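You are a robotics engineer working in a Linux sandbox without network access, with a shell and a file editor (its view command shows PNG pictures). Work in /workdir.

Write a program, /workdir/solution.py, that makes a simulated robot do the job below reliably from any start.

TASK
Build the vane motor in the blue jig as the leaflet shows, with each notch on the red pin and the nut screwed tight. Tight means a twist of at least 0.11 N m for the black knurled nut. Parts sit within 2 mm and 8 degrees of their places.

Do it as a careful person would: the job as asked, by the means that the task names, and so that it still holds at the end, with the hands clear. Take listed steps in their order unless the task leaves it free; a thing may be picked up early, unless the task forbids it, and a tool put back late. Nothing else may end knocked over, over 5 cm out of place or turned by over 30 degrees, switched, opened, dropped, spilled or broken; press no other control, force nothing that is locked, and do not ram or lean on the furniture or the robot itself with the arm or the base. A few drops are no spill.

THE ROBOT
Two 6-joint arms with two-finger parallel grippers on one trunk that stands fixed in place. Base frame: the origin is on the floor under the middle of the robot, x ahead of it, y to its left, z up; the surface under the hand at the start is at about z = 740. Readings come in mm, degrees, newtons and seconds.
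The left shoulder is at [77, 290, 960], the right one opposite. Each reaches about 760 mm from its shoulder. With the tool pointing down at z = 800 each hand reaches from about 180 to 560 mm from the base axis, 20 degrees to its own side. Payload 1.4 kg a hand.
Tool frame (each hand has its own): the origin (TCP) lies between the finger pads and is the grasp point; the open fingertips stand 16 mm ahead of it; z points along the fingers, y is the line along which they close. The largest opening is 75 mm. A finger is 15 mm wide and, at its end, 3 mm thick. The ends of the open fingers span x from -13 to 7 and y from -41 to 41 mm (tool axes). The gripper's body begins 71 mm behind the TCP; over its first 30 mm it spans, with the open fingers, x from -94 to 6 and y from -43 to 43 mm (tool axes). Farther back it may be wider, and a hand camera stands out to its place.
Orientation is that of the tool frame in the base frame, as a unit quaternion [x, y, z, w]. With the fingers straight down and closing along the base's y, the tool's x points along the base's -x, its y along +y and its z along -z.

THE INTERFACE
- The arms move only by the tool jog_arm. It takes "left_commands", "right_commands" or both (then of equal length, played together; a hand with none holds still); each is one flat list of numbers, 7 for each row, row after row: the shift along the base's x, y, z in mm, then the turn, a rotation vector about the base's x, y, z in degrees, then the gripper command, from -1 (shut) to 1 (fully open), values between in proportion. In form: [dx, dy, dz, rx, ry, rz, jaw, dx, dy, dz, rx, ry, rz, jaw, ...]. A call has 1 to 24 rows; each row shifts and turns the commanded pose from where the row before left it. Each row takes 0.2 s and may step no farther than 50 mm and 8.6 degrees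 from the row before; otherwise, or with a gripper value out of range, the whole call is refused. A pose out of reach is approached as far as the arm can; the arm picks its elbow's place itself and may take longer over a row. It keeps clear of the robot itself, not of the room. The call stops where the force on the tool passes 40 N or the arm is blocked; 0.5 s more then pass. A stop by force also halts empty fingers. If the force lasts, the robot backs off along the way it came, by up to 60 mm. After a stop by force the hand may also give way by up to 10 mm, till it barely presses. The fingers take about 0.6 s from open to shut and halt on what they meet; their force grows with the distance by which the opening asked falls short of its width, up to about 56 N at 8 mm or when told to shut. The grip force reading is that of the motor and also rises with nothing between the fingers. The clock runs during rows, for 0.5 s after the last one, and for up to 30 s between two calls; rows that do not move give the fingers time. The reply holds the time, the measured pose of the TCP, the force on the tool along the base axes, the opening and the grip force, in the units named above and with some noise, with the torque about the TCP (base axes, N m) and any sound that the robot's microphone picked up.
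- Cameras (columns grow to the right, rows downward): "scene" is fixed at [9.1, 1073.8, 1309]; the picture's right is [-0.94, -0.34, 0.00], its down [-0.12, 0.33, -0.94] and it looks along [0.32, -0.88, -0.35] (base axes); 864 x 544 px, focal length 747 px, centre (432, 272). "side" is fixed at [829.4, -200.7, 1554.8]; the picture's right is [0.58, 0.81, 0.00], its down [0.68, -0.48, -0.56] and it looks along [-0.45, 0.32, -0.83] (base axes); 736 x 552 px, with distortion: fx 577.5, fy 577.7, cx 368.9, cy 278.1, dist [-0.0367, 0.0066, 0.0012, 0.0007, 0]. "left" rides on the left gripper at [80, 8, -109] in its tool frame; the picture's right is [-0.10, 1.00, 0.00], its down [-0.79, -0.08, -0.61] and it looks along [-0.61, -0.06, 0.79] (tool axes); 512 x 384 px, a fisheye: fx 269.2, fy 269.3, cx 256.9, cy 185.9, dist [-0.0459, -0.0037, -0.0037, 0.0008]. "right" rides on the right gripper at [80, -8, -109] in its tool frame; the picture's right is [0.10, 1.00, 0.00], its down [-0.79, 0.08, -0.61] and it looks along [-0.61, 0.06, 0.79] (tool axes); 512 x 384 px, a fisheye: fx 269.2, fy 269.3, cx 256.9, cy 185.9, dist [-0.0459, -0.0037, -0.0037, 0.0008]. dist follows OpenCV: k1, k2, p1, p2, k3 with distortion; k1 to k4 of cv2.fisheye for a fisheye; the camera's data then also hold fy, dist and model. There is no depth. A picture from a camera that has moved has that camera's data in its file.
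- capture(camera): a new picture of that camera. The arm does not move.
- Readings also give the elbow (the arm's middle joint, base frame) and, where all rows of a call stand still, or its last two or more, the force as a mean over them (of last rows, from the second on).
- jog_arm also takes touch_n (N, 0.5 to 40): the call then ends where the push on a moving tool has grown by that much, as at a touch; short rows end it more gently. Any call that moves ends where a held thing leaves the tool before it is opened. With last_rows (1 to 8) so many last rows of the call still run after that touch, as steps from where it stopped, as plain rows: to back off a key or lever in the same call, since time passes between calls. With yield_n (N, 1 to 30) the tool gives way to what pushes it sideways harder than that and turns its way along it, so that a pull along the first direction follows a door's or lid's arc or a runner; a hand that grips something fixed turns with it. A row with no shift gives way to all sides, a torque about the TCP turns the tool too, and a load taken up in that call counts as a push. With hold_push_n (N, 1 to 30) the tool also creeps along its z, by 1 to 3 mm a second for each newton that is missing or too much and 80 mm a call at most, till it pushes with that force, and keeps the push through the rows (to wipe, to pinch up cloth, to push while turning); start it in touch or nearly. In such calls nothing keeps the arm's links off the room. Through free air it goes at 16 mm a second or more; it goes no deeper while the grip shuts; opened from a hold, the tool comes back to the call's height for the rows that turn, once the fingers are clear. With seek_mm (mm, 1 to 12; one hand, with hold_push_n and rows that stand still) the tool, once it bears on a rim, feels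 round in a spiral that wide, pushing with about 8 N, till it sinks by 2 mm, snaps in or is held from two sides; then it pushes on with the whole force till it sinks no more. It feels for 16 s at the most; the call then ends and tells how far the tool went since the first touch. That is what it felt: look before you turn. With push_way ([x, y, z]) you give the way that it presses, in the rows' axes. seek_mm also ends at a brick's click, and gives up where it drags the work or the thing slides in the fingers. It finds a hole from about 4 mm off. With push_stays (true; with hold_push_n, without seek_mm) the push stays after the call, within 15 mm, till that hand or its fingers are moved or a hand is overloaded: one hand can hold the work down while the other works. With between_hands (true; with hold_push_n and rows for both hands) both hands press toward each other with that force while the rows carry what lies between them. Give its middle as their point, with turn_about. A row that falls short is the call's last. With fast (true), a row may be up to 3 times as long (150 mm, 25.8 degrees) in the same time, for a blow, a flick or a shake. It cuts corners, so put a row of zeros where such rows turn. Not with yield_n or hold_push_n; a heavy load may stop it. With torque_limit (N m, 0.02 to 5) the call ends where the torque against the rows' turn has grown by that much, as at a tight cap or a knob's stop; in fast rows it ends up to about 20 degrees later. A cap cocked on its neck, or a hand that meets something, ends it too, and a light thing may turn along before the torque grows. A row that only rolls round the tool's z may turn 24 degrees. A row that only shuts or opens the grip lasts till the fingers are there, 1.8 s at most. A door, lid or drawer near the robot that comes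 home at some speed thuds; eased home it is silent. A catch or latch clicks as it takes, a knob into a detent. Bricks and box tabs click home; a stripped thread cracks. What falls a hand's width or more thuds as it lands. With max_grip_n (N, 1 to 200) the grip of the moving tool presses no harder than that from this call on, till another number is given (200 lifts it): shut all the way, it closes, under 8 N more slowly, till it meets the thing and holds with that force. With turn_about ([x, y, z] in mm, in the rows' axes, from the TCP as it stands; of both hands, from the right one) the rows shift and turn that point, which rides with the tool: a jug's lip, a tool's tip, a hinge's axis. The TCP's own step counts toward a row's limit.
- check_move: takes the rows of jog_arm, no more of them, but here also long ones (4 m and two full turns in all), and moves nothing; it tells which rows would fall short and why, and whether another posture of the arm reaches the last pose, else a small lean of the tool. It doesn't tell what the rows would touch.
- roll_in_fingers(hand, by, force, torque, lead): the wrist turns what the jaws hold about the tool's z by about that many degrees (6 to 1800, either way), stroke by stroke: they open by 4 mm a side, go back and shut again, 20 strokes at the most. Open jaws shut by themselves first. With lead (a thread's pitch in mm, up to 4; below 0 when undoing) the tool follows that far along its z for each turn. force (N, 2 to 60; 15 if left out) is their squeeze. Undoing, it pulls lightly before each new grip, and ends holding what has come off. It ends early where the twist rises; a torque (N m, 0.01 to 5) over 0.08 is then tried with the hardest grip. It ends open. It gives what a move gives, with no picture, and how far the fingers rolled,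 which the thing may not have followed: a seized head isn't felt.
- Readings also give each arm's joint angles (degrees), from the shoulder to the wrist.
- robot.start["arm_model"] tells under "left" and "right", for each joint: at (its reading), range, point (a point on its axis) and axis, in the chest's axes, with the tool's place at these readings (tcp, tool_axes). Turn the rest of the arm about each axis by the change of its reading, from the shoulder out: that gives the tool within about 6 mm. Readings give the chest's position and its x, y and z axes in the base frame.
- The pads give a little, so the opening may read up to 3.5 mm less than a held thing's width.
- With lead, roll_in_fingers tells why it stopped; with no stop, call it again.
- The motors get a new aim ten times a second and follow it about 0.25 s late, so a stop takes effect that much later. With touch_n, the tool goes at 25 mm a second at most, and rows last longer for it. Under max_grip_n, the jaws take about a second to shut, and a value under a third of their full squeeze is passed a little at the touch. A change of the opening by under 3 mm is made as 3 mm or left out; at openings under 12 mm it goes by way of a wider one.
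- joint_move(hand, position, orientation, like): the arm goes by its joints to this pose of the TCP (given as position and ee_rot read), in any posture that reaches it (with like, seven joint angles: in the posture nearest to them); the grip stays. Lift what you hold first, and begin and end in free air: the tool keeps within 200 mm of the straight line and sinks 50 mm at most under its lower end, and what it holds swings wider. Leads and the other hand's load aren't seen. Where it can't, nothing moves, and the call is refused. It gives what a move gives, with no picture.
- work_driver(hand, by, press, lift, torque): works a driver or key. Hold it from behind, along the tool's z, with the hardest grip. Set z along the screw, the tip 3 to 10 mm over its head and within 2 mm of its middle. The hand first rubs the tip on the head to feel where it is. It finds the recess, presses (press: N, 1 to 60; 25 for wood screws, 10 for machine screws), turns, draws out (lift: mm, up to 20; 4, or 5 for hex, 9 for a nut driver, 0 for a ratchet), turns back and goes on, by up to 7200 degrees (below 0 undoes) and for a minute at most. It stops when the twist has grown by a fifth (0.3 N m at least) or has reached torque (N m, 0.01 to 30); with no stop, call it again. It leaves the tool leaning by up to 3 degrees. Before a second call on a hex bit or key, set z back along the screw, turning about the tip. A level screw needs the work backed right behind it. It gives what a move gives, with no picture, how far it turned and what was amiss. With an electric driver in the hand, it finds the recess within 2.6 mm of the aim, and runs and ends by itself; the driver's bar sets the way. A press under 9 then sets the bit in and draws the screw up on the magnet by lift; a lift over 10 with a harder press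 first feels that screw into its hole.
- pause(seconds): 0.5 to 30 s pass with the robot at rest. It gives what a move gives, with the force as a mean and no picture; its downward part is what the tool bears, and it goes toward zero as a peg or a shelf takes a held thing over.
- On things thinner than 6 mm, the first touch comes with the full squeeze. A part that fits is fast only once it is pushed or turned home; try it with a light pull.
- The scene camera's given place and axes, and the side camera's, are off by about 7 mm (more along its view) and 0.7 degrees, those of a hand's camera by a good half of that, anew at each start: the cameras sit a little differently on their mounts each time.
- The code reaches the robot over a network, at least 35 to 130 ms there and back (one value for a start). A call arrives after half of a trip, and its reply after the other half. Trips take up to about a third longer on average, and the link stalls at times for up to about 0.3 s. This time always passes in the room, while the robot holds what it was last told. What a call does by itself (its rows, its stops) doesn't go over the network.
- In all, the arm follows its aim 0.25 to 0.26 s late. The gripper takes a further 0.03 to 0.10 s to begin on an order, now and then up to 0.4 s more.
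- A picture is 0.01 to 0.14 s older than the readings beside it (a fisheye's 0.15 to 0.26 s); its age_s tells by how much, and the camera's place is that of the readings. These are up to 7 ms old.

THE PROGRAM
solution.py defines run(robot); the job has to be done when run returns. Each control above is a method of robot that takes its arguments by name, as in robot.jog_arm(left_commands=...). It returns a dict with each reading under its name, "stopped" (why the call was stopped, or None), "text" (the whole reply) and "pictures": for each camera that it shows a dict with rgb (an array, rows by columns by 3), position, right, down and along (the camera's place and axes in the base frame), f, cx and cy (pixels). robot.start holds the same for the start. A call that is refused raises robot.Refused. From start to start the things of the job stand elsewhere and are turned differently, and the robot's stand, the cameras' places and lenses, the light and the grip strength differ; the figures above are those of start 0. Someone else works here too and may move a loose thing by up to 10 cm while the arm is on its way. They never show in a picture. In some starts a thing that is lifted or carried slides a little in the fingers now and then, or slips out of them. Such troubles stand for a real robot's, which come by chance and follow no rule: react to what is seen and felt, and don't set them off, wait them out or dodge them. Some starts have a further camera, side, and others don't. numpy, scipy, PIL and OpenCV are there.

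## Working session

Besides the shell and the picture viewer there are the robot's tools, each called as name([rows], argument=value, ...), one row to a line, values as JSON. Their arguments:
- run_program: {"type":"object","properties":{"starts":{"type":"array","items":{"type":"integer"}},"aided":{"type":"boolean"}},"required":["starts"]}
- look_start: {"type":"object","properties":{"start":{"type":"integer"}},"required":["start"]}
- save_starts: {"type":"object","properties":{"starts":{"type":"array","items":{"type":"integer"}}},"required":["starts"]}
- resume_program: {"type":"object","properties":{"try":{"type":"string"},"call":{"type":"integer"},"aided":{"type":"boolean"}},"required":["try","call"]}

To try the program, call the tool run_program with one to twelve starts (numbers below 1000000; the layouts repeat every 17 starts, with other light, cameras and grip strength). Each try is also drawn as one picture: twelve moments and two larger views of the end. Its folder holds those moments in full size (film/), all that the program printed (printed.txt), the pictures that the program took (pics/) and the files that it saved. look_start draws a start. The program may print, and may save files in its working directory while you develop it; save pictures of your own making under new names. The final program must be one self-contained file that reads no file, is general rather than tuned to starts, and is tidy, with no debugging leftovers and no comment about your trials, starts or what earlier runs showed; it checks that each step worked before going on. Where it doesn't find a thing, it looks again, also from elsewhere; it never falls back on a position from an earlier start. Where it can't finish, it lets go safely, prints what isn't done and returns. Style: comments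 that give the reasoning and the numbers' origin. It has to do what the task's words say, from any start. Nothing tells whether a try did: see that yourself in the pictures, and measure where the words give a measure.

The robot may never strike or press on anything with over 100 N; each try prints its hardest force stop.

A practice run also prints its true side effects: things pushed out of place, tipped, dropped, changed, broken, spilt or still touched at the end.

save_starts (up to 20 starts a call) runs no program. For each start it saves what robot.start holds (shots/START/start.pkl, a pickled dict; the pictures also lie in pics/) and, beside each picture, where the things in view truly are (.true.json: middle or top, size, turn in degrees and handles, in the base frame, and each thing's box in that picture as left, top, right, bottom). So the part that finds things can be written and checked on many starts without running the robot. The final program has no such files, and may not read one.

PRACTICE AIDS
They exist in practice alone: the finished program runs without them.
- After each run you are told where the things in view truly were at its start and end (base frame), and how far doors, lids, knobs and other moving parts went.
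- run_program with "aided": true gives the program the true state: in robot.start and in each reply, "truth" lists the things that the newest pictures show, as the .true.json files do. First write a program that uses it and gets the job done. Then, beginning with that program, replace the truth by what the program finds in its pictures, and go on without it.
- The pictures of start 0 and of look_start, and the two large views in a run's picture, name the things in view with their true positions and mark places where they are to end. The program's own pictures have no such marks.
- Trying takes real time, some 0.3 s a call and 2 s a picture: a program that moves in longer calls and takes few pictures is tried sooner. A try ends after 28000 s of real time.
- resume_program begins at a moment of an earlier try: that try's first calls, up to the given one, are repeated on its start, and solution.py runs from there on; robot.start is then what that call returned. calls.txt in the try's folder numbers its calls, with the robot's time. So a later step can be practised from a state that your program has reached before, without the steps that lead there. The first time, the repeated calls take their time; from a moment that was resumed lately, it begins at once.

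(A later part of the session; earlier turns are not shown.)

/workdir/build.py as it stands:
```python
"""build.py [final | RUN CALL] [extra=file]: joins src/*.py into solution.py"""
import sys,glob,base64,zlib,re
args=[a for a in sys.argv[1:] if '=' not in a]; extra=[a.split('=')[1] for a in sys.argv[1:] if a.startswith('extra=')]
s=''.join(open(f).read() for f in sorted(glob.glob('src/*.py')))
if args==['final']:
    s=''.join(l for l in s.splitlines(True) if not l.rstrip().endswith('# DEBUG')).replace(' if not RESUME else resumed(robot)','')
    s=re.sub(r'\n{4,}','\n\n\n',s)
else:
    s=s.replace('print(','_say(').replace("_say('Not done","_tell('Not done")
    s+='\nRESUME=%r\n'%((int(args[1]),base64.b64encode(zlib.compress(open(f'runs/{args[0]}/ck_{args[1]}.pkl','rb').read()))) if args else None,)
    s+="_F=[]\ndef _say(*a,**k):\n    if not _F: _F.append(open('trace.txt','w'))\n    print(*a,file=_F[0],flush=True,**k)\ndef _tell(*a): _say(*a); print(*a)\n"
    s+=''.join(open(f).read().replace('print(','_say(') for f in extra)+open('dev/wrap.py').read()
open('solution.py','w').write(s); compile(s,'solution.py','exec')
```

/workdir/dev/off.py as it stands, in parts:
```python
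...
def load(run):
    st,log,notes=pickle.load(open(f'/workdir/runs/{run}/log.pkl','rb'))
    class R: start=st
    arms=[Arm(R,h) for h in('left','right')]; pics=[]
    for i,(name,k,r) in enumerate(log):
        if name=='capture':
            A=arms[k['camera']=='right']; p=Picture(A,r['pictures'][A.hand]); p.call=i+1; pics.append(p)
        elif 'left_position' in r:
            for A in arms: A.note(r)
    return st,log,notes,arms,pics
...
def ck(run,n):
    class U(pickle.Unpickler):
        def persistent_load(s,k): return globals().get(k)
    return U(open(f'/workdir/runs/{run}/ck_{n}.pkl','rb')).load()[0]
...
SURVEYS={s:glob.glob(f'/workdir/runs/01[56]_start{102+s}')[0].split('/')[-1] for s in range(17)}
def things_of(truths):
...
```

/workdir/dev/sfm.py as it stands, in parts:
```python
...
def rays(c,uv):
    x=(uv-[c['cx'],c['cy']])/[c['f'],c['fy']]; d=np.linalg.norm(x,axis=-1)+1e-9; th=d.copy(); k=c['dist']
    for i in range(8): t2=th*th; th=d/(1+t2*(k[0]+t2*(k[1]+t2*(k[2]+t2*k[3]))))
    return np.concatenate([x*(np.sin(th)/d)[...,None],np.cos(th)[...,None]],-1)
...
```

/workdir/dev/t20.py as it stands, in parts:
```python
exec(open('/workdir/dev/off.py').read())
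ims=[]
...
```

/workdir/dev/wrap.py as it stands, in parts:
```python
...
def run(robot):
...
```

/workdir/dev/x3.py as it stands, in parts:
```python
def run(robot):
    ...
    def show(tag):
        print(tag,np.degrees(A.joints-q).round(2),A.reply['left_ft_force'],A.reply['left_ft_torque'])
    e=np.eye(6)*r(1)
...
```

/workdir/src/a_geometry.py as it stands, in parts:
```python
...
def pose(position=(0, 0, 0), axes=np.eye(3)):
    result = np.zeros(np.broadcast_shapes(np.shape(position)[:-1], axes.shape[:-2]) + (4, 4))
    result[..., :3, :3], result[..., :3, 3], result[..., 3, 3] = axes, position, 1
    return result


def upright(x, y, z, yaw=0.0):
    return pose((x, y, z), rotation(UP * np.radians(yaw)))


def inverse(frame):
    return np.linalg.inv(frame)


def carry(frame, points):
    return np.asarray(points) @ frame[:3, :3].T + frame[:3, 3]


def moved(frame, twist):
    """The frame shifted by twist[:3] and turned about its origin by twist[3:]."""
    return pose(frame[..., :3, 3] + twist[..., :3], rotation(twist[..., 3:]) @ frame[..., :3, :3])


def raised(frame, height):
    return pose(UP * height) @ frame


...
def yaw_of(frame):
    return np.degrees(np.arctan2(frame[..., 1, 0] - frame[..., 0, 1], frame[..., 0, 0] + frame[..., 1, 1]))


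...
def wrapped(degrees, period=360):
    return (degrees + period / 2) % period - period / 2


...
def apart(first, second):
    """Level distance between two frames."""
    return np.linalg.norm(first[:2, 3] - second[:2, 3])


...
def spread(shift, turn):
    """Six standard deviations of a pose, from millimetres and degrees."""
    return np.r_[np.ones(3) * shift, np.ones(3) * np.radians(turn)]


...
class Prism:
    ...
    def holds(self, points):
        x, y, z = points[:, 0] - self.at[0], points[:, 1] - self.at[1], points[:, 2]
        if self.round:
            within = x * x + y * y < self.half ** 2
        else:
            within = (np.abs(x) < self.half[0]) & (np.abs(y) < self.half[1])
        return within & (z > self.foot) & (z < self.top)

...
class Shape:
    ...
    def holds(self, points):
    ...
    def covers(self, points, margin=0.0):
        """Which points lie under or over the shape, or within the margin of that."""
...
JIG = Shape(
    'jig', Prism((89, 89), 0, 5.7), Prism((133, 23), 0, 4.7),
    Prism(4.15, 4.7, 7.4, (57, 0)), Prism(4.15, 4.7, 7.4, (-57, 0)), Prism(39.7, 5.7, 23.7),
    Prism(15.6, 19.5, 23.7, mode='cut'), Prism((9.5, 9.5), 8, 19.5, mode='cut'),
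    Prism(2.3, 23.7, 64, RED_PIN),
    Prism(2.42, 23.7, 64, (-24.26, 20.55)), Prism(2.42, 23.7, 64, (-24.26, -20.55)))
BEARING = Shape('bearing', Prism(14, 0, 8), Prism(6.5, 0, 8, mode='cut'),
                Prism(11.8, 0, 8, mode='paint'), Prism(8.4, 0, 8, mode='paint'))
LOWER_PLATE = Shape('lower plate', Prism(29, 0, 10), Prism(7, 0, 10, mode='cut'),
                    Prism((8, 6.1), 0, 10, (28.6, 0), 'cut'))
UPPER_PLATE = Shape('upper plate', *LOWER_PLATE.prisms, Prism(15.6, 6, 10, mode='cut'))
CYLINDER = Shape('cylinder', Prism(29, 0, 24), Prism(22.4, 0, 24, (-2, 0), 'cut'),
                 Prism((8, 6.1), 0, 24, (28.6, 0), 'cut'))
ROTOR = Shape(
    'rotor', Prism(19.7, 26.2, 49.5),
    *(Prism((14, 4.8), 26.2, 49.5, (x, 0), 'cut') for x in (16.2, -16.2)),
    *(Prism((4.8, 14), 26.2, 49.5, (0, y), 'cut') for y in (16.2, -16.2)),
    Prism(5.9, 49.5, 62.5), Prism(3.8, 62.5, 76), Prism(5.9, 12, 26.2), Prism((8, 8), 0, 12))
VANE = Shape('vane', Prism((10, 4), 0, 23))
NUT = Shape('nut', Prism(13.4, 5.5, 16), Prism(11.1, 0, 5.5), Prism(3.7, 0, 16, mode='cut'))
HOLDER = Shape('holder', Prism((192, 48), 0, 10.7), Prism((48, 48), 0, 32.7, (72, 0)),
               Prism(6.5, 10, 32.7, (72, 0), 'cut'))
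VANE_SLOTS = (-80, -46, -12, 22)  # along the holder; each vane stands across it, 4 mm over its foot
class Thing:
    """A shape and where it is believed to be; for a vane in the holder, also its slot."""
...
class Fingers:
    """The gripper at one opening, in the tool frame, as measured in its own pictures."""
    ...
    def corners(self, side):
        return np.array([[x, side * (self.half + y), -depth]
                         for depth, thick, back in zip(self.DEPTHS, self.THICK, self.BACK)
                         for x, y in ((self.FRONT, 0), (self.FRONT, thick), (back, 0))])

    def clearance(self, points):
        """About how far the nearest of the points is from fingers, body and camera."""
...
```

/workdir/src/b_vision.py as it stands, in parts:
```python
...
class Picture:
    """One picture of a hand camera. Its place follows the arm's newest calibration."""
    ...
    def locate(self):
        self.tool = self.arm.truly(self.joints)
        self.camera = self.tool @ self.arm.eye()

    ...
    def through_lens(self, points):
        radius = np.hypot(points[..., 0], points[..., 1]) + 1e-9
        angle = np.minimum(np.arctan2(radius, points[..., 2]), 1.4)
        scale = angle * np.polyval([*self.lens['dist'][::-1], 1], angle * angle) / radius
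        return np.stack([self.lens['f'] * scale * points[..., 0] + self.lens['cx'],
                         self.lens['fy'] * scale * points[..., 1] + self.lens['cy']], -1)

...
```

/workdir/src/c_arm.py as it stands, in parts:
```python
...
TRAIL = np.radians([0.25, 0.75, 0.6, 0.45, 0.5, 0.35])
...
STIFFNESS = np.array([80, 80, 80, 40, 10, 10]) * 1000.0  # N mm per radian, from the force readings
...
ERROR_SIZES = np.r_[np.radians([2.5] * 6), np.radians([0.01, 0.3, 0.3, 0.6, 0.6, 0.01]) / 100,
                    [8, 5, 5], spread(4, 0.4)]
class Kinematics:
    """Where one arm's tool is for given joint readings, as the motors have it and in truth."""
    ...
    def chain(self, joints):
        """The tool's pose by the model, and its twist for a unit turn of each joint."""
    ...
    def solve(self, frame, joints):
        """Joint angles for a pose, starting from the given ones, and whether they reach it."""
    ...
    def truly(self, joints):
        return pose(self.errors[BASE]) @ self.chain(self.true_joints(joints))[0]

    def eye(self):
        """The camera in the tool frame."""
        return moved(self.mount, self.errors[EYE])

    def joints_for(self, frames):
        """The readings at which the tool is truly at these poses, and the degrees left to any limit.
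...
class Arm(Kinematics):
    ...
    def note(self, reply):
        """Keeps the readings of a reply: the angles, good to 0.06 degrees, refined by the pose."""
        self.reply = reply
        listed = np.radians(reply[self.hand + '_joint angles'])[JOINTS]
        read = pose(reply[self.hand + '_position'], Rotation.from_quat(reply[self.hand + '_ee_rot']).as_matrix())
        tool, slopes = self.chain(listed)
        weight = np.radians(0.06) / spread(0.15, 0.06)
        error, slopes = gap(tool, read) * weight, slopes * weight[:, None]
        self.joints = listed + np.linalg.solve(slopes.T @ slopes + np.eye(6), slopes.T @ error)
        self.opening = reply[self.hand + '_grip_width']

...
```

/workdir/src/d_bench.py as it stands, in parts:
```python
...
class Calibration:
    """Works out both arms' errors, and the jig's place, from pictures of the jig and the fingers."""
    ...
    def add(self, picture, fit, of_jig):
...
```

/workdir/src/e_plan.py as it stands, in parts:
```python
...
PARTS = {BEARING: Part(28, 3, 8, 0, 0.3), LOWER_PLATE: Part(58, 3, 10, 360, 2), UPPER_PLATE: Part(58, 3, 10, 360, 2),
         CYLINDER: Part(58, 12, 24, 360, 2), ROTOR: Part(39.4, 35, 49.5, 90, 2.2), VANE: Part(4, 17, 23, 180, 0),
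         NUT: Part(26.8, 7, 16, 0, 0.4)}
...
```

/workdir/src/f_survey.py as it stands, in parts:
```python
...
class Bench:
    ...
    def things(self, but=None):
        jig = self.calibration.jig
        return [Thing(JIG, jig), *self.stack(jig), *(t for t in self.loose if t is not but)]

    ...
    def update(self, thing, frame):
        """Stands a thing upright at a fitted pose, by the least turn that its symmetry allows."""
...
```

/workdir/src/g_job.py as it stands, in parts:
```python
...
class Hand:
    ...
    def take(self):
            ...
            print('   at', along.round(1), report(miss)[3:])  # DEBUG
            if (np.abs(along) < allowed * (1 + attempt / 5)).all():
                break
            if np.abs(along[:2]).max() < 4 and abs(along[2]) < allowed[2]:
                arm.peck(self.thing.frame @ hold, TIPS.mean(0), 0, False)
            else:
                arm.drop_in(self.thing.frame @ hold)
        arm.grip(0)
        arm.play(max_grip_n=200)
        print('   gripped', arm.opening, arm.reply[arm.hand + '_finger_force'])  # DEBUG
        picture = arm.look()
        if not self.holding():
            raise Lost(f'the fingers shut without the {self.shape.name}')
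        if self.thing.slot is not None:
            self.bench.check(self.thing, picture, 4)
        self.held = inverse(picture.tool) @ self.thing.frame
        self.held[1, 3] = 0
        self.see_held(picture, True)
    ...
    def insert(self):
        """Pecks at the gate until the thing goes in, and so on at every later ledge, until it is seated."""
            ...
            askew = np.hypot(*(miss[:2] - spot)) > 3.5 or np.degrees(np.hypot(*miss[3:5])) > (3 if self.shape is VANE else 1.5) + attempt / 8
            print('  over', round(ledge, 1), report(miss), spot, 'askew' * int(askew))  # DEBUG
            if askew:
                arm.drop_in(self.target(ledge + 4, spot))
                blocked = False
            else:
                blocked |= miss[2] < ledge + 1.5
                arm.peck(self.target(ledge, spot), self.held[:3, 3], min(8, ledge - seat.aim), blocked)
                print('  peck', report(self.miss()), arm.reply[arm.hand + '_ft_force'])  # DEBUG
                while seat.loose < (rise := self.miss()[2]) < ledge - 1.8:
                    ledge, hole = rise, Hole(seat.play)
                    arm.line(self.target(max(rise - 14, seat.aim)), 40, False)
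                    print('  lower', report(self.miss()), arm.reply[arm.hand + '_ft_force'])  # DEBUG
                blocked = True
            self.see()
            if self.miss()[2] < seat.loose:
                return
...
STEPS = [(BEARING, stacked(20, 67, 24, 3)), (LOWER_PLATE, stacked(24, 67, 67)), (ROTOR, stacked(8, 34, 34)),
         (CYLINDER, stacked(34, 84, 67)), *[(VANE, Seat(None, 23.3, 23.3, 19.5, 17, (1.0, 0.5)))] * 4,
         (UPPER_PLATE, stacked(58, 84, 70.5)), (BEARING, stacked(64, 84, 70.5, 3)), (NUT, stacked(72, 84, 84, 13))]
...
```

```bash
cd /workdir && cat > dev/mock.py <<'E'
"""python3 dev/mock.py LAYOUT [key=value...]: flow test on a rough stand-in. slip=shape:when  move=shape  from=file.pkl"""
exec(open('/workdir/dev/off.py').read())
import traceback,copy,os
opt=dict(a.split('=') for a in sys.argv[2:]); L=int(sys.argv[1]); rng=np.random.default_rng(int(opt.get('seed',0)))
COL={JIG:(40,90,200),BEARING:(200,200,200),LOWER_PLATE:(200,160,70),UPPER_PLATE:(200,160,70),CYLINDER:(50,50,55),ROTOR:(170,170,175),VANE:(90,30,20),NUT:(25,25,28),HOLDER:(235,235,230)}
def spans(p,o,d):
    with np.errstate(all='ignore'):
        a,b=(p.foot-o[2])/d[:,2],(p.top-o[2])/d[:,2]; T=[a,b]; q=o[:2]-p.at
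        if p.round:
            A=(d[:,:2]**2).sum(1);B=d[:,:2]@q;D=np.sqrt(B*B-A*(q@q-p.half**2)); lo,hi=[(-B-D)/A],[(-B+D)/A]
        else:
            u,v=(-p.half-q)/d[:,:2],(p.half-q)/d[:,:2]; lo,hi=list(np.minimum(u,v).T),list(np.maximum(u,v).T)
        t0=np.max([np.minimum(a,b)]+lo,0);t1=np.min([np.maximum(a,b)]+hi,0)
        return np.where(t0<t1,t0 if p.mode=='add' else t1,np.inf)
class Mock:
    class Refused(Exception): pass
    def __init__(s):
        st,log,_=pickle.load(open(f'/workdir/runs/{SURVEYS[L]}/log.pkl','rb')); s.start=dict(st); s.clock=0
        s.things=things_of([r.get('truth') for _,_,r in log]); j=ck(SURVEYS[L],len(log)).bench.calibration.jig
        H=[t for t in s.things if t.shape is HOLDER][0]; s.things=[t for t in s.things if t.shape is not VANE]+[Thing(VANE,H.frame@upright(x,0,4,90)) for x in VANE_SLOTS]
        s.jig=upright(round(j[0,3]+6,-1),round(j[1,3],-1),740,90); s.things.append(Thing(JIG,s.jig)); s.H=H; s.A={}; s.fired=set(); s.screw=0
        for h in('left','right'):
            a=s.A[h]=Kinematics(st,h); a.errors=ERROR_SIZES*rng.normal(size=21)*.4; a.q=a.zero.copy(); a.aimq=a.q.copy(); a.cmd=a.chain(a.q)[0]; a.open=75; a.held=None; a.grip=56
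            l=st['pictures'][h]; v,u=np.indices((300,512))+.0; x,y=(u-l['cx'])/l['f'],(v-l['cy'])/l['fy']; r=np.hypot(x,y)+1e-9; th=np.linspace(0,1.4,500)
            th=np.interp(r,th*np.polyval([*l['dist'][::-1],1],th*th),th); a.rays=np.dstack([np.sin(th)*x/r,np.sin(th)*y/r,np.cos(th)])
    def reply(s,**k):
        r=dict(stopped=None,text='',clock=s.clock,**k)
        for h,a in s.A.items():
            T=a.chain(a.q)[0]; r.update({h+'_position':list(T[:3,3].round(1)),h+'_ee_rot':list(Rotation.from_matrix(T[:3,:3]).as_quat()),h+'_joint angles':list(np.insert(np.degrees(a.q),2,0).round(1)),h+'_grip_width':a.open,h+'_finger_force':a.grip,h+'_ft_force':[0,0,0],h+'_mean force':[0,0,0],h+'_ft_torque':[0,0,0]})
        return r
    def floor(s,t,f):
        l=inverse(s.jig)@f; inj=[o for o in s.things if o is not t and o.shape is not JIG and apart(o.frame,s.jig)<25]; n=len(inj)
        if apart(f,s.jig)>45:
            h=inverse(s.H.frame)@f
            if HOLDER.covers(h[:3,3]): return (744 if t.shape is VANE and min(abs(h[0,3]-np.array(VANE_SLOTS)))<2 else 750.7),None
            return 740,None
        if t.shape is VANE:
            R=[o for o in inj if o.shape is ROTOR][0]; sl=min((R.frame@upright(0,0,26.2,y)@pose((14.7,0,0)) for y in range(0,360,90)),key=lambda x:apart(x,f))
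            return (774.2,sl) if apart(sl,f)<1 and abs(wrapped(yaw_of(sl)-yaw_of(f),180))<6 else (797.5,None)
        seat=STEPS[n][1]; z=740+seat.frame[2,3]; per=PARTS[t.shape].period
        ok=np.hypot(*l[:2,3])<1.0 and (not per or abs(wrapped(yaw_of(l),per))<4)
        if t.shape is NUT: z=max(z,z+12-s.screw/360*1.25)
        return (z,s.jig) if ok else (740+seat.frame[2,3]+seat.gate,None)
    def drop(s,a,away=0):
        t=a.held[0]; a.held=None
        if away: t.frame=pose((*rng.normal(size=2)*away,0))@t.frame
        z,c=s.floor(t,t.frame); t.frame=upright(*(t.frame if c is None else c)[:2,3],z,yaw_of(t.frame)); t.c=c
    def row(s,a,row):
        if np.linalg.norm(row[:3])>50 or np.linalg.norm(row[3:6])>8.6 or abs(row[6])>1: raise s.Refused('row %s'%row)
        a.cmd=moved(a.cmd,np.r_[row[:3],np.radians(row[3:6])]); a.aimq,ok=a.solve(a.cmd,a.aimq); assert ok,'unreachable'
        q0=a.q; want=np.clip(a.q,a.aimq-TRAIL*.9,a.aimq+TRAIL*.9); a.q=a.q+(want-a.q)*[1,1,1,.55,.55,.55]
        w=(row[6]+1)*37.5; T=a.truly(a.q)
        if a.held and w>a.open: s.drop(a)
        if a.held:
            t,G=a.held; f=T@G; z,c=s.floor(t,f)
            if t.shape is NUT and c is not None and t.frame[2,3]<z+.5:
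                d=-wrapped(yaw_of(f)-yaw_of(t.frame))
                if s.screw+d>3456 and d>0: a.q[5]=q0[5]
                else: s.screw=max(0,s.screw+d)
            if getattr(t,'c',None) is not None and t.frame[2,3]<s.floor(t,pose((5,0,0))@t.c@pose((0,0,0)))[0]-.5:
                a.q=a.joints_for(pose((*(t.c[:2,3]-f[:2,3]),0))@T)[0]; T=a.truly(a.q); f=T@G; z,c=s.floor(t,f)
            if f[2,3]<z<t.frame[2,3]+8: a.q[1]+=(z-f[2,3])/a.chain(a.q)[1][2,1]
            t.frame=a.truly(a.q)@G; t.c=c
            key=t.shape.name.split()[-1]
            if opt.get('slip')==key and key not in s.fired and t.frame[2,3]>790: s.fired.add(key); s.drop(a,15); print('MOCK slipped',t.frame[:3,3]); a.open=0
        elif w<a.open:
            for t in s.things:
                G=inverse(T)@t.frame
                if t.shape in PARTS:
                    p=PARTS[t.shape]; m=carry(G,[0,0,min(p.top,p.tips+2)])
                    if abs(m[0])<10 and abs(m[1])<a.open/2-p.width/2+2 and 0<m[2]<18.5 and w<p.width<a.open+2:
                        G[1,3]=0; a.held=t,G; w=p.width-1.3; t.c=None; break
            a.open=w
        else: a.open=w
        if not a.held and a.open<75:
            for t in s.things:
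                if t.shape is not VANE and Fingers(a.open).clearance(carry(inverse(T)@t.frame,t.shape.points))<-2.5 and ('hit',id(t)) not in s.fired: s.fired.add(('hit',id(t))); print('MOCK hit',t.shape.name)
        if 'move' in opt and 'move' not in s.fired and s.calls>=35:
            t=[t for t in s.things if t.shape.name.split()[-1]==opt['move']][0]; s.fired.add('move')
            while True:
                f=pose((*rng.uniform(-70,70,2),0))@t.frame
                if not any(o.shape.covers(carry(inverse(o.frame)@f,t.shape.points),5).any() for o in s.things if o is not t): break
            t.frame=f@upright(0,0,0,40); print('MOCK moved',f[:3,3])
    calls=0
    def jog_arm(s,left_commands=None,right_commands=None,**k):
        s.calls+=1
        for h,c in(('left',left_commands),('right',right_commands)):
            if c is not None:
                rows=np.reshape(c,(-1,7)); assert 1<=len(rows)<=24 and np.isfinite(rows).all(); s.A[h].grip=min(56,k.get('max_grip_n',s.A[h].grip))
                for r in [*rows]+[np.r_[np.zeros(6),rows[-1,6]]]*3: s.row(s.A[h],r); s.clock+=.2
        return s.reply()
    def joint_move(s,hand,position,orientation):
        s.calls+=1; a=s.A[hand]; a.cmd=pose(position,Rotation.from_quat(orientation).as_matrix()); return s.reply()
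    def capture(s,camera):
        s.calls+=1; a=s.A[camera]; T=a.truly(a.q); C=T@a.eye(); D=a.rays@C[:3,:3].T; im=np.zeros((384,512,3),np.float32); im[:]=(95,125,105); Z=np.full((300,512),np.inf)
        for t in s.things:
            I=inverse(t.frame); o=carry(I,C[:3,3]); mid=carry(t.frame,(t.shape.low+t.shape.high)/2)-C[:3,3]; R=np.linalg.norm(t.shape.high-t.shape.low)/2
            sel=np.nonzero(D@mid>np.sqrt(max(0,mid@mid-R*R))); d=D[sel]@I[:3,:3].T
            if not len(d): continue
            best=np.full(len(d),np.inf)
            for p in t.shape.prisms:
                if p.mode=='paint': continue
                tt=spans(p,o,d); k=np.flatnonzero((tt<best)&(tt>0)); k=k[t.shape.holds(o+d[k]*(tt[k,None]+.01))]; best[k]=tt[k]
            k=best<Z[sel]; P=o+d[k]*(best[k,None]+.01); c=np.tile(np.float32(COL[t.shape]),(len(P),1)); r=np.hypot(P[:,0],P[:,1])
            top=~t.shape.holds(P+[0,0,.03]); side=~t.shape.holds(P+[.03,0,0])|~t.shape.holds(P-[.03,0,0])
            if t.shape is BEARING: c[top&(r>8.4)&(r<11.8)]=(230,120,70)
            if t.shape is JIG: c[P[:,2]>23.9]=(190,190,190); c[(P[:,2]>23.9)&(P[:,0]>0)]=(210,30,30)
            c*=np.where(top,.78+.22*np.cos(P[:,2]*.9)**2,np.where(side,.5,.62))[:,None]; ix=sel[0][k],sel[1][k]; im[ix]=c; Z[ix]=best[k]
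        P=Picture.__new__(Picture); P.lens=s.start['pictures'][camera]; im=im.astype(np.uint8)
        for side in(1,-1):
            co=P.through_lens(carry(inverse(a.eye()),Fingers(a.open).corners(side)))
            for k in range(0,len(co)-3,3): cv2.fillConvexPoly(im,cv2.convexHull(np.int32(co[k:k+6]*16)),(30,30,32),8,4)
        im=np.clip(cv2.GaussianBlur(im.astype(np.float32),(0,0),.7)+rng.normal(size=im.shape)*1.2,0,255).astype(np.uint8); s.last=im
        return {'pictures':{camera:dict(P.lens,rgb=im)}}
class LOG: notes=[];log=[(0,0,{})];base=0
RESUME=None
def checkpoint(job): pass
M=Mock(); M.log=LOG.log; t0=time.time()
try: run(M)
except BaseException: traceback.print_exc()
print('MOCK calls',M.calls,'clock',round(M.clock),'cpu',round(time.time()-t0),'screw',round(M.screw),[(t.shape.name,(inverse(M.jig)@t.frame)[:3,3].round().tolist()) for t in M.things if apart(t.frame,M.jig)<30])
cv2.imwrite('/workdir/pics/mock.png',M.last[...,::-1])
E
export OMP_NUM_THREADS=1 OPENBLAS_NUM_THREADS=1; timeout 550 python3 dev/mock.py 0 > /tmp/m0.txt 2>&1; grep -n -A12 Traceback /tmp/m0.txt | tail -20; grep -E '^==|MOCK|Not done' /tmp/m0.txt
```

```text
== bearing call 1 left (0, 1.0) cost 0.1 at [334. -10.] to [506.  92. 760.] yaws [-6, 83]
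Not done: the fingers shut without the bearing
MOCK calls 42 clock 69 cpu 47 screw 0 [('jig', [0.0, 0.0, 0.0])]
```

```bash
cd /workdir && tail -8 /tmp/m0.txt
```

```text
    nut [ 563.5 -165.5] 0.15 [(np.float64(0.1), 0), (np.float64(0.11), 0)] -0.25
== bearing call 1 left (0, 1.0) cost 0.1 at [334. -10.] to [506.  92. 760.] yaws [-6, 83]
   check bearing 222 0.91 [ 1.8 -3.  -1.8 -0.   0.  -0. ] z 738.2
   check bearing 187 0.97 [-0.5  0.3 -0.4 -0.   0.  -0. ] z 737.8
   at [-0.  -0.1 -0.1] [-0.  0. -0.]
   gripped 0.0 56
Not done: the fingers shut without the bearing
MOCK calls 42 clock 69 cpu 47 screw 0 [('jig', [0.0, 0.0, 0.0])]
```

```bash
cd /workdir && sed -i 's/^                    if abs(m\[0\])<10/                    if w==0 and abs(m).max()<30: print("MOCK grip",t.shape.name,m)\n                    if abs(m[0])<10/' dev/mock.py && export OMP_NUM_THREADS=1 OPENBLAS_NUM_THREADS=1; timeout 550 python3 dev/mock.py 0 > /tmp/m0.txt 2>&1; grep -n -A12 Traceback /tmp/m0.txt | tail -20; grep -E '^==|MOCK|Not done' /tmp/m0.txt
```

```text
== bearing call 1 left (0, 1.0) cost 0.1 at [334. -10.] to [506.  92. 760.] yaws [-6, 83]
MOCK grip bearing [ 0.37 -0.25 19.13]
Not done: the fingers shut without the bearing
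MOCK calls 42 clock 69 cpu 44 screw 0 [('jig', [0.0, 0.0, 0.0])]
```

View /workdir/pics/mock.png

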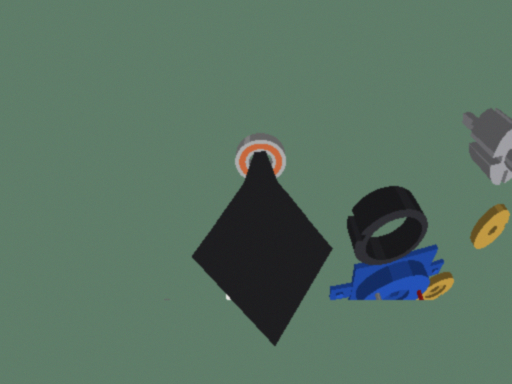

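```bash
cd /workdir && python3 - <<'E'
s=open('dev/mock.py').read()
s=s.replace("M=Mock(); M.log","""def _sf(self,p):
    p.locate(); a=M.A[p.arm.hand]
    class F: frame=p.camera@inverse(a.eye()); information=np.diag(1/spread(.1,.1)**2)
    self.add(p,F,False)
Calibration.see_fingers=_sf
M=Mock(); M.log""").replace('                    if w==0 and abs(m).max()<30: print("MOCK grip",t.shape.name,m)\n','')
open('dev/mock.py','w').write(s)
E
export OMP_NUM_THREADS=1 OPENBLAS_NUM_THREADS=1; (timeout 550 python3 dev/mock.py 2 > /tmp/m2.txt 2>&1 &); timeout 550 python3 dev/mock.py 0 > /tmp/m0.txt 2>&1; for f in /tmp/m0.txt /tmp/m2.txt; do grep -n -A12 Traceback $f | tail -20; grep -E '^==|MOCK|Not done' $f; done
```

```text
== bearing call 1 left (0, 1.0) cost 0.1 at [334. -10.] to [504.  93. 760.] yaws [-6, 83]
== lower plate call 1 left (0, 1.0) cost 0.1 at [458. 219.] to [504.  93. 764.] yaws [72, 71]
Not done: the lower plate does not go in
MOCK calls 116 clock 153 cpu 53 screw 0 [('lower plate', [-0.0, -0.0, 44.0]), ('bearing', [-0.0, 1.0, 24.0]), ('jig', [0.0, 0.0, 0.0])]
== bearing call 1 right (8, 1.6666666666666665) cost 1.0 at [372. -86.] to [503. -56. 760.] yaws [6, 95]
== lower plate call 1 right (16, 2.333333333333333) cost 2.0 at [463.  60.] to [503. -56. 764.] yaws [96, 89]
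== rotor call 1 right (0, 1.0) cost 0.6 at [384.  -3.] to [503. -56. 748.] yaws [15, 107]
```

```bash
cd /workdir && sed -n '/== lower plate/,$p' /tmp/m0.txt | grep -v -E 'held|jig' | head -24;  grep -E '^==|MOCK|Not done' /tmp/m2.txt | tail -12;grep -n -A12 Traceback /tmp/m2.txt | tail -20
```

```text
== lower plate call 1 left (0, 1.0) cost 0.1 at [458. 219.] to [504.  93. 764.] yaws [72, 71]
   check lower plate 127 0.95 [-0.3 -0.  -2.3  0.   0.  -1.4] z 737.7
   check lower plate 191 0.97 [-0.2 -0.4  1.1 -0.2  0.  -0.1] z 738.8
   at [-0.2  0.2 -0.2] [-0.1  0.  -0. ]
   gripped 56.7 56
  over 43 [-1.1 -2.7 57.4 -0.9  0.8 -0.2] [0. 0.] 
  peck [-0.1  0.  40.6  0.8  0.2  0.1] [0, 0, 0]
  lower [-3.4 -5.2 42.5 -1.7  1.  -0.1] [0, 0, 0]
  over 40.6 [-3.4 -5.1 42.6 -1.8  1.1 -0.1] [0. 0.] askew
  over 40.6 [-2.8 -3.2 51.6 -1.   1.  -0.1] [0. 0.] askew
  over 40.6 [-2.1 -1.2 51.4 -0.5  0.8 -0.1] [0. 0.] 
  peck [-0.2  0.2 38.2  0.4  0.   0. ] [0, 0, 0]
  lower [-0.2  0.  20.7  3.4 -1.   0. ] [0, 0, 0]
  lower [-0.2  0.1 13.3  2.7 -0.7  0. ] [0, 0, 0]
  lower [-0.1  0.1  5.6  1.4 -0.3  0. ] [0, 0, 0]
  lower [-0.1  0.1  2.2 -0.4  0.3  0. ] [0, 0, 0]
  lower [-0.1  0.3  3.6 -4.2  1.6 -0. ] [0, 0, 0]
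  over 2.2 [-0.1  0.   3.8 -4.1  1.6  0. ] [ 0.5 -0.5] askew
  over 2.2 [-0.   0.   7.7 -3.2  1.3 -0.1] [ 0.5 -0.5] askew
  over 2.2 [-0.   0.   8.6 -2.7  1.1 -0.1] [ 0.5 -0.5] askew
  over 2.2 [-0.1  0.   9.6 -2.9  1.2 -0.1] [ 0.5 -0.5] askew
  over 2.2 [-0.1  0.  10.8 -3.4  1.5 -0.1] [ 0.5 -0.5] askew
  over 2.2 [-0.1  0.1 11.6 -3.8  1.6  0.1] [ 0.5 -0.5] askew
  over 2.2 [-0.1  0.  12.2 -4.1  1.7  0.1] [ 0.5 -0.5] askew
== bearing call 1 right (8, 1.6666666666666665) cost 1.0 at [372. -86.] to [503. -56. 760.] yaws [6, 95]
== lower plate call 1 right (16, 2.333333333333333) cost 2.0 at [463.  60.] to [503. -56. 764.] yaws [96, 89]
== rotor call 1 right (0, 1.0) cost 0.6 at [384.  -3.] to [503. -56. 748.] yaws [15, 107]
```

```bash
cd /workdir && tail -5 /tmp/m2.txt; python3 - <<'E'
s=open('dev/mock.py').read()
s=s.replace("q0=a.q; want=np.clip(a.q,a.aimq-TRAIL*.9,a.aimq+TRAIL*.9); a.q=a.q+(want-a.q)*[1,1,1,.55,.55,.55]","q0=a.q; a.f=getattr(a,'f',a.q); want=np.clip(a.f,a.aimq-TRAIL*.9,a.aimq+TRAIL*.9); a.f=a.f+(want-a.f)*[1,1,1,.55,.55,.55]; a.q=a.f.copy()")
s=s.replace("if f[2,3]<z<t.frame[2,3]+8: a.q[1]+=(z-f[2,3])/a.chain(a.q)[1][2,1]","if f[2,3]<z<t.frame[2,3]+8: a.q=a.joints_for(raised(T,z-f[2,3]))[0]")
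open('dev/mock.py','w').write(s)
E
pkill -f mock.py; cat > dev/mk.sh <<'E'
#!/bin/bash
# mk.sh "args1" "args2" ...
export OMP_NUM_THREADS=1 OPENBLAS_NUM_THREADS=1
i=0; for a in "$@"; do i=$((i+1)); echo "timeout 560 python3 -u /workdir/dev/mock.py $a > /tmp/m$i.txt 2>&1"; done | xargs -P2 -I{} bash -c "{}"
i=0; for a in "$@"; do i=$((i+1)); echo "#### $a"; grep -A30 Traceback /tmp/m$i.txt | tail -8; grep -E '^==|MOCK|Not done|^!!' /tmp/m$i.txt | cut -c1-330 | sed 's/ call 1//; s/ at \[.*//' ; done
E
chmod +x dev/mk.sh; dev/mk.sh 0 2
```

```text
   rotor 182 0.25 [ 0.   0.6 -0.  -0.   0.  -2.6]
  over 23.3 [-0.5  1.  22.5 -0.2  0.1  0.1] [ 1.25 -0.75] 
  peck [ 1.4 -1.5 22.4 -0.8 -0.3  0. ] [0, 0, 0]
   held 14 0.47 [-3.9  0.3 -0.   0.  -0.   0.2] total [-4.1  0.3 -0.7  0.3 -0.   0.2]
   jig 417 0.9 [-0.   0.  -0.1  0.   0.   0.1] tilt 0.12#### 0
== bearing left (0, 1.0) cost 0.1
== lower plate left (0, 1.0) cost 0.1
Not done: the lower plate does not go in
MOCK calls 120 clock 161 cpu 51 screw 0 [('lower plate', [-0.0, -0.0, 32.0]), ('bearing', [1.0, 3.0, 24.0]), ('jig', [0.0, 0.0, 0.0])]
#### 2
== bearing right (8, 1.6666666666666665) cost 1.0
== lower plate right (16, 2.333333333333333) cost 2.0
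Not done: the lower plate does not go in
MOCK calls 137 clock 176 cpu 59 screw 0 [('lower plate', [-0.0, 0.0, 31.0]), ('bearing', [-2.0, 2.0, 24.0]), ('jig', [0.0, 0.0, 0.0])]
```

```bash
cd /workdir && sed -n '/== bearing/,$p' /tmp/m1.txt | grep -v -E 'held|jig' | head -36
```

```text
== bearing call 1 left (0, 1.0) cost 0.1 at [334. -10.] to [504.  93. 760.] yaws [-6, 83]
   check bearing 221 0.92 [ 1.2 -1.7 -1.6  0.   0.  -0. ] z 738.4
   check bearing 192 0.97 [-0.2  0.2  0.1 -0.   0.  -0. ] z 738.5
   at [0.  0.2 0. ] [-0.   0.1  0. ]
   gripped 26.7 56
  over 4 [-0.1 -0.3 10.8 -0.2 -0.2 -0.1] [0. 0.] 
  peck [ 0.8  2.2  3.1  0.8 -0.6  0.1] [0, 0, 0]
  over 4 [ 0.8  2.3  3.   0.8 -0.6  0.1] [0. 0.] 
  peck [ 1.4  4.1  3.   1.3 -0.8 -0. ] [0, 0, 0]
  over 4 [ 1.4  4.   3.   1.2 -0.8 -0. ] [0. 0.] askew
  over 4 [-0.2 -0.4  8.4 -0.1 -0.   0.1] [0. 0.] 
  peck [ 0.7  1.9  3.   0.7 -0.3 -0. ] [0, 0, 0]
  placed 178 0.42 [-1.   0.3  2.3 -0.7 -0.9  0. ] []
== lower plate call 1 left (0, 1.0) cost 0.1 at [458. 219.] to [504.  93. 764.] yaws [72, 71]
   check lower plate 126 0.96 [-0.3  0.2 -2.6  0.1  0.  -1.6] z 737.4
   check lower plate 192 0.97 [-0.2 -0.7  1.4 -0.1  0.   0. ] z 738.8
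   at [ 0.1  0.3 -0.3] [0. 0. 0.]
   gripped 56.7 56
  over 43 [-1.1 -2.6 57.2 -0.8  0.9 -0.2] [0. 0.] 
  peck [-0.1  0.1 40.5  0.5  0.4  0. ] [0, 0, 0]
  lower [-0.1  0.2 28.3 -0.1  0.5 -0. ] [0, 0, 0]
  lower [-0.1  0.2 20.8 -0.7  0.7 -0. ] [0, 0, 0]
  lower [-0.1  0.3 15.  -1.   0.8 -0. ] [0, 0, 0]
  lower [-0.1  0.2  8.2 -0.3  0.6 -0. ] [0, 0, 0]
  lower [-0.   0.2  4.9 -1.2  0.9 -0. ] [0, 0, 0]
  lower [-0.   0.2  3.3 -0.8  0.7 -0. ] [0, 0, 0]
  over 4.9 [-0.   0.1  3.6 -0.8  0.7  0. ] [ 0.5 -0.5] 
  peck [-0.1  0.1  5.9 -1.   0.7 -0. ] [0, 0, 0]
  over 4.9 [-0.   0.1  5.9 -1.   0.8 -0. ] [ 0.5  -0.75] 
  peck [-0.   0.1  5.9 -1.7  0.9 -0. ] [0, 0, 0]
  over 4.9 [-0.1  0.1  6.  -1.8  0.9 -0.1] [ 0.75 -0.75] askew
  over 4.9 [-0.1  0.1 15.3 -1.1  0.8 -0.1] [ 0.75 -0.75] 
  peck [-0.1  0.1  6.4 -1.4  0.6 -0. ] [0, 0, 0]
  over 4.9 [-0.1  0.1  6.3 -1.5  0.5  0.1] [ 0.5 -1. ] 
  peck [-0.1  0.1  6.3 -2.1  0.4  0.1] [0, 0, 0]
  over 4.9 [-0.1  0.1  6.3 -2.1  0.4 -0. ] [ 0.5 -1. ] 
```

```bash
cd /workdir && python3 - <<'E'
s=open('dev/mock.py').read()
s=s.replace("want=np.clip(a.f,a.aimq-TRAIL*.9,a.aimq+TRAIL*.9)","aim=a.aimq-(PARTS[a.held[0].shape].weight if a.held else 0)*a.chain(a.q)[1][2]/STIFFNESS; want=np.clip(a.f,aim-TRAIL*.9,aim+TRAIL*.9)")
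s=s.replace("if f[2,3]<z<t.frame[2,3]+8: a.q=a.joints_for(raised(T,z-f[2,3]))[0]","if f[2,3]<z<t.frame[2,3]+8:\n                a.q[1]+=(z-f[2,3])/a.chain(a.q)[1][2,1]\n                if c is None: a.f=a.q.copy()\n                else: T=a.truly(a.q); a.q=a.joints_for(pose((*(c[:2,3]-(T@G)[:2,3]),0))@T)[0]")
open('dev/mock.py','w').write(s)
E
dev/mk.sh 0 2
```

```text
#### 0
== bearing left (0, 1.0) cost 0.1
== lower plate left (0, 1.0) cost 0.1
Not done: the lower plate does not go in
MOCK calls 108 clock 146 cpu 59 screw 0 [('lower plate', [2.0, 1.0, 67.0]), ('bearing', [0.0, 0.0, 20.0]), ('jig', [0.0, 0.0, 0.0])]
#### 2
== bearing right (8, 1.6666666666666665) cost 1.0
== lower plate right (16, 2.333333333333333) cost 2.0
Not done: the lower plate does not go in
MOCK calls 121 clock 158 cpu 64 screw 0 [('lower plate', [-0.0, -0.0, 67.0]), ('bearing', [-1.0, -1.0, 24.0]), ('jig', [0.0, 0.0, 0.0])]
```

```bash
cd /workdir && sed -n '/== lower/,$p' /tmp/m1.txt | head -32
```

```text
== lower plate call 1 left (0, 1.0) cost 0.1 at [458. 219.] to [504.  93. 764.] yaws [72, 71]
   check lower plate 127 0.96 [-0.3  0.1 -2.8  0.1 -0.  -1.4] z 737.2
   check lower plate 193 0.97 [-0.1 -0.4  1.5 -0.1 -0.  -0.2] z 738.7
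   at [-0.2 -0.1  0.1] [-0.1 -0.   0.1]
   gripped 56.7 56
   held 160 0.97 [ 0.2  0.  -0.4 -0.   0.3  0.1] total [ 0.   0.  -0.3 -0.1  0.3  0.2]
   held 159 0.85 [ 0.2  0.  -0.2 -0.1  0.4  0.1] total [ 0.2  0.1 -0.5 -0.1  0.6  0.3]
   jig 479 0.89 [ 0.4  0.2  0.2 -0.1  0.1 -0.1] tilt 0.1
  over 43 [ 0.1  0.7 50.4  0.2  0.6 -0.2] [0. 0.] 
  peck [-0.2 -0.3 42.4  0.4  0.5  0. ] [0, 0, 0]
   held 158 0.9 [ 0.1 -0.  -0.2  0.1  0.  -0. ] total [ 0.3  0.1 -0.7 -0.1  0.7  0.3]
   jig 455 0.92 [-0.  -0.1 -0.1 -0.   0.   0.1] tilt 0.12
  over 43 [-0.3 -0.3 42.6  0.4  0.5 -0. ] [0.5  0.25] 
  peck [ 0.8  0.3 42.6  0.5  0.2 -0. ] [0, 0, 0]
   held 158 0.91 [ 0.  -0.  -0.1  0.   0.  -0. ] total [ 0.3  0.  -0.7 -0.   0.7  0.3]
   jig 464 0.9 [ 0. -0.  0.  0. -0. -0.] tilt 0.12
  over 43 [ 0.8  0.3 42.6  0.4  0.3  0. ] [-0.25  0.75] 
  peck [-0.5  0.8 42.7  0.6  0.7  0. ] [0, 0, 0]
   held 158 0.89 [ 0.  -0.  -0.1  0.   0.   0. ] total [ 0.4  0.  -0.8  0.   0.7  0.3]
   jig 455 0.91 [0.  0.1 0.  0.  0.  0. ] tilt 0.12
  over 43 [-0.6  0.9 42.7  0.6  0.7 -0. ] [ 0.5  -0.75] 
  peck [ 0.9 -0.6 42.6  0.2  0.2 -0. ] [0, 0, 0]
   held 158 0.91 [ 0.  0.  0. -0.  0.  0.] total [ 0.4  0.  -0.8  0.   0.8  0.3]
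   jig 462 0.91 [-0.  -0.  -0.1 -0.   0.  -0. ] tilt 0.13
  over 43 [ 1.  -0.6 42.7  0.2  0.3 -0.1] [-0.25 -1.  ] 
  peck [-0.2 -0.7 42.7  0.2  0.6 -0. ] [0, 0, 0]
   held 158 0.9 [ 0. -0. -0.  0. -0. -0.] total [ 0.4  0.  -0.8  0.   0.8  0.3]
   jig 457 0.89 [-0.1 -0.1  0.1 -0.   0.  -0. ] tilt 0.15
  over 43 [-0.1 -0.7 42.7  0.2  0.6 -0. ] [0.25 1.  ] 
  peck [ 0.6  1.4 42.7  0.6  0.5 -0. ] [0, 0, 0]
   held 159 0.92 [ 0. -0. -0.  0.  0.  0.] total [ 0.4  0.  -0.8  0.1  0.8  0.3]
   jig 460 0.89 [ 0.1  0.1  0.  -0.  -0.  -0. ] tilt 0.14
```

```bash
cd /workdir && python3 - <<'E'
s=open('dev/mock.py').read()
s=s.replace("ok=np.hypot(*l[:2,3])<1.0 and (not per or abs(wrapped(yaw_of(l),per))<4)","ok=np.hypot(*l[:2,3])<4.5 and (not per or abs(wrapped(yaw_of(l),per))<5) and (s.luck or t.frame[2,3]<z+seat.gate-.5)")
s=s.replace("if apart(sl,f)<1 and abs(wrapped(yaw_of(sl)-yaw_of(f),180))<6 else","if apart(sl,f)<4 and abs(wrapped(yaw_of(sl)-yaw_of(f),180))<8 and (s.luck or t.frame[2,3]<797) else")
s=s.replace("        s.calls+=1\n        for h,c in","        s.calls+=1; s.luck=rng.random()<.6\n        for h,c in")
s=s.replace("if getattr(t,'c',None) is not None and t.frame[2,3]<s.floor(t,pose((5,0,0))@t.c@pose((0,0,0)))[0]-.5:","if getattr(t,'c',None) is not None and t.frame[2,3]<s.floor(t,pose((6,6,0))@t.c)[0]-.5:")
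open('dev/mock.py','w').write(s)
E
dev/mk.sh 0 2
```

```text
#### 0
  File "/workdir/src/g_job.py", line 276, in build
    self.move(*STEPS[len(self.bench.built)])
    ~~~~~~~~~^^^^^^^^^^^^^^^^^^^^^^^^^^^^^^^
  File "/workdir/src/g_job.py", line 267, in move
    raise KeyboardInterrupt  # DEBUG
    ^^^^^^^^^^^^^^^^^^^^^^^
KeyboardInterrupt
MOCK calls 227 clock 336 cpu 91 screw 0 [('bearing', [0.0, 0.0, 64.0]), ('lower plate', [0.0, 0.0, 24.0]), ('bearing', [0.0, 0.0, 20.0]), ('upper plate', [0.0, 0.0, 58.0]), ('cylinder', [0.0, 0.0, 34.0]), ('rotor', [0.0, 0.0, 8.0]), ('nut', [2.0, -1.0, 84.0]), ('vane', [-0.0, -15.0, 34.0]), ('vane', [15.0, -0.0, 34.0]), ('vane', [0.0, 15.0, 34.0]), ('vane', [-15.0, 0.0, 34.0]), ('jig', [0.0, 0.0, 0.0])]
== bearing left (0, 1.0) cost 0.1
== lower plate left (0, 1.0) cost 0.1
== rotor left (0, 1.0) cost 0.1
== cylinder left (0, 1.0) cost 0.1
== vane left (0, 3) cost 2.6
== vane left (8, 6) cost 2.6
== vane right (30, -5) cost 4.8
== vane right (30, -5) cost 4.8
== upper plate left (8, 1.6666666666666665) cost 1.1
== bearing right (30, 3.5) cost 3.1
== nut right (30, 3.5) cost 3.2
MOCK calls 227 clock 336 cpu 91 screw 0 [('bearing', [0.0, 0.0, 64.0]), ('lower plate', [0.0, 0.0, 24.0]), ('bearing', [0.0, 0.0, 20.0]), ('upper plate', [0.0, 0.0, 58.0]), ('cylinder', [0.0, 0.0, 34.0]), ('rotor', [0.0, 0.0, 8.0]), ('nut', [2.0, -1.0, 84.0]), ('vane', [-0.0, -15.0, 34.0]), ('vane', [15.0, -0.0, 34.0]), ('vane',
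#### 2
  File "/workdir/src/g_job.py", line 276, in build
    self.move(*STEPS[len(self.bench.built)])
    ~~~~~~~~~^^^^^^^^^^^^^^^^^^^^^^^^^^^^^^^
  File "/workdir/src/g_job.py", line 267, in move
    raise KeyboardInterrupt  # DEBUG
    ^^^^^^^^^^^^^^^^^^^^^^^
KeyboardInterrupt
MOCK calls 243 clock 368 cpu 94 screw 0 [('bearing', [0.0, 0.0, 64.0]), ('lower plate', [0.0, 0.0, 24.0]), ('bearing', [0.0, 0.0, 20.0]), ('upper plate', [0.0, 0.0, 58.0]), ('cylinder', [0.0, 0.0, 34.0]), ('rotor', [0.0, 0.0, 8.0]), ('nut', [-0.0, 0.0, 84.0]), ('vane', [15.0, 0.0, 34.0]), ('vane', [-0.0, 15.0, 34.0]), ('vane', [-15.0, -0.0, 34.0]), ('vane', [0.0, -15.0, 34.0]), ('jig', [0.0, 0.0, 0.0])]
== bearing right (8, 1.6666666666666665) cost 1.0
== lower plate left (30, 3.5) cost 3.4
== rotor right (0, 1.0) cost 0.6
== cylinder left (30, 3.5) cost 7.2
== cylinder right (8, 1.6666666666666665) cost 1.3
== vane right (0, 6) cost 1.7
== vane right (8, 3) cost 2.4
== vane right (16, 6) cost 2.9
== vane right (24, -5) cost 4.3
== upper plate left (30, 3.5) cost 3.0
== bearing right (24, 3.0) cost 2.7
== nut right (0, 1.0) cost 0.1
MOCK calls 243 clock 368 cpu 94 screw 0 [('bearing', [0.0, 0.0, 64.0]), ('lower plate', [0.0, 0.0, 24.0]), ('bearing', [0.0, 0.0, 20.0]), ('upper plate', [0.0, 0.0, 58.0]), ('cylinder', [0.0, 0.0, 34.0]), ('rotor', [0.0, 0.0, 8.0]), ('nut', [-0.0, 0.0, 84.0]), ('vane', [15.0, 0.0, 34.0]), ('vane', [-0.0, 15.0, 34.0]), ('vane', [
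```

```bash
cd /workdir
python3 build.py && echo ok
```

```text
ok
```

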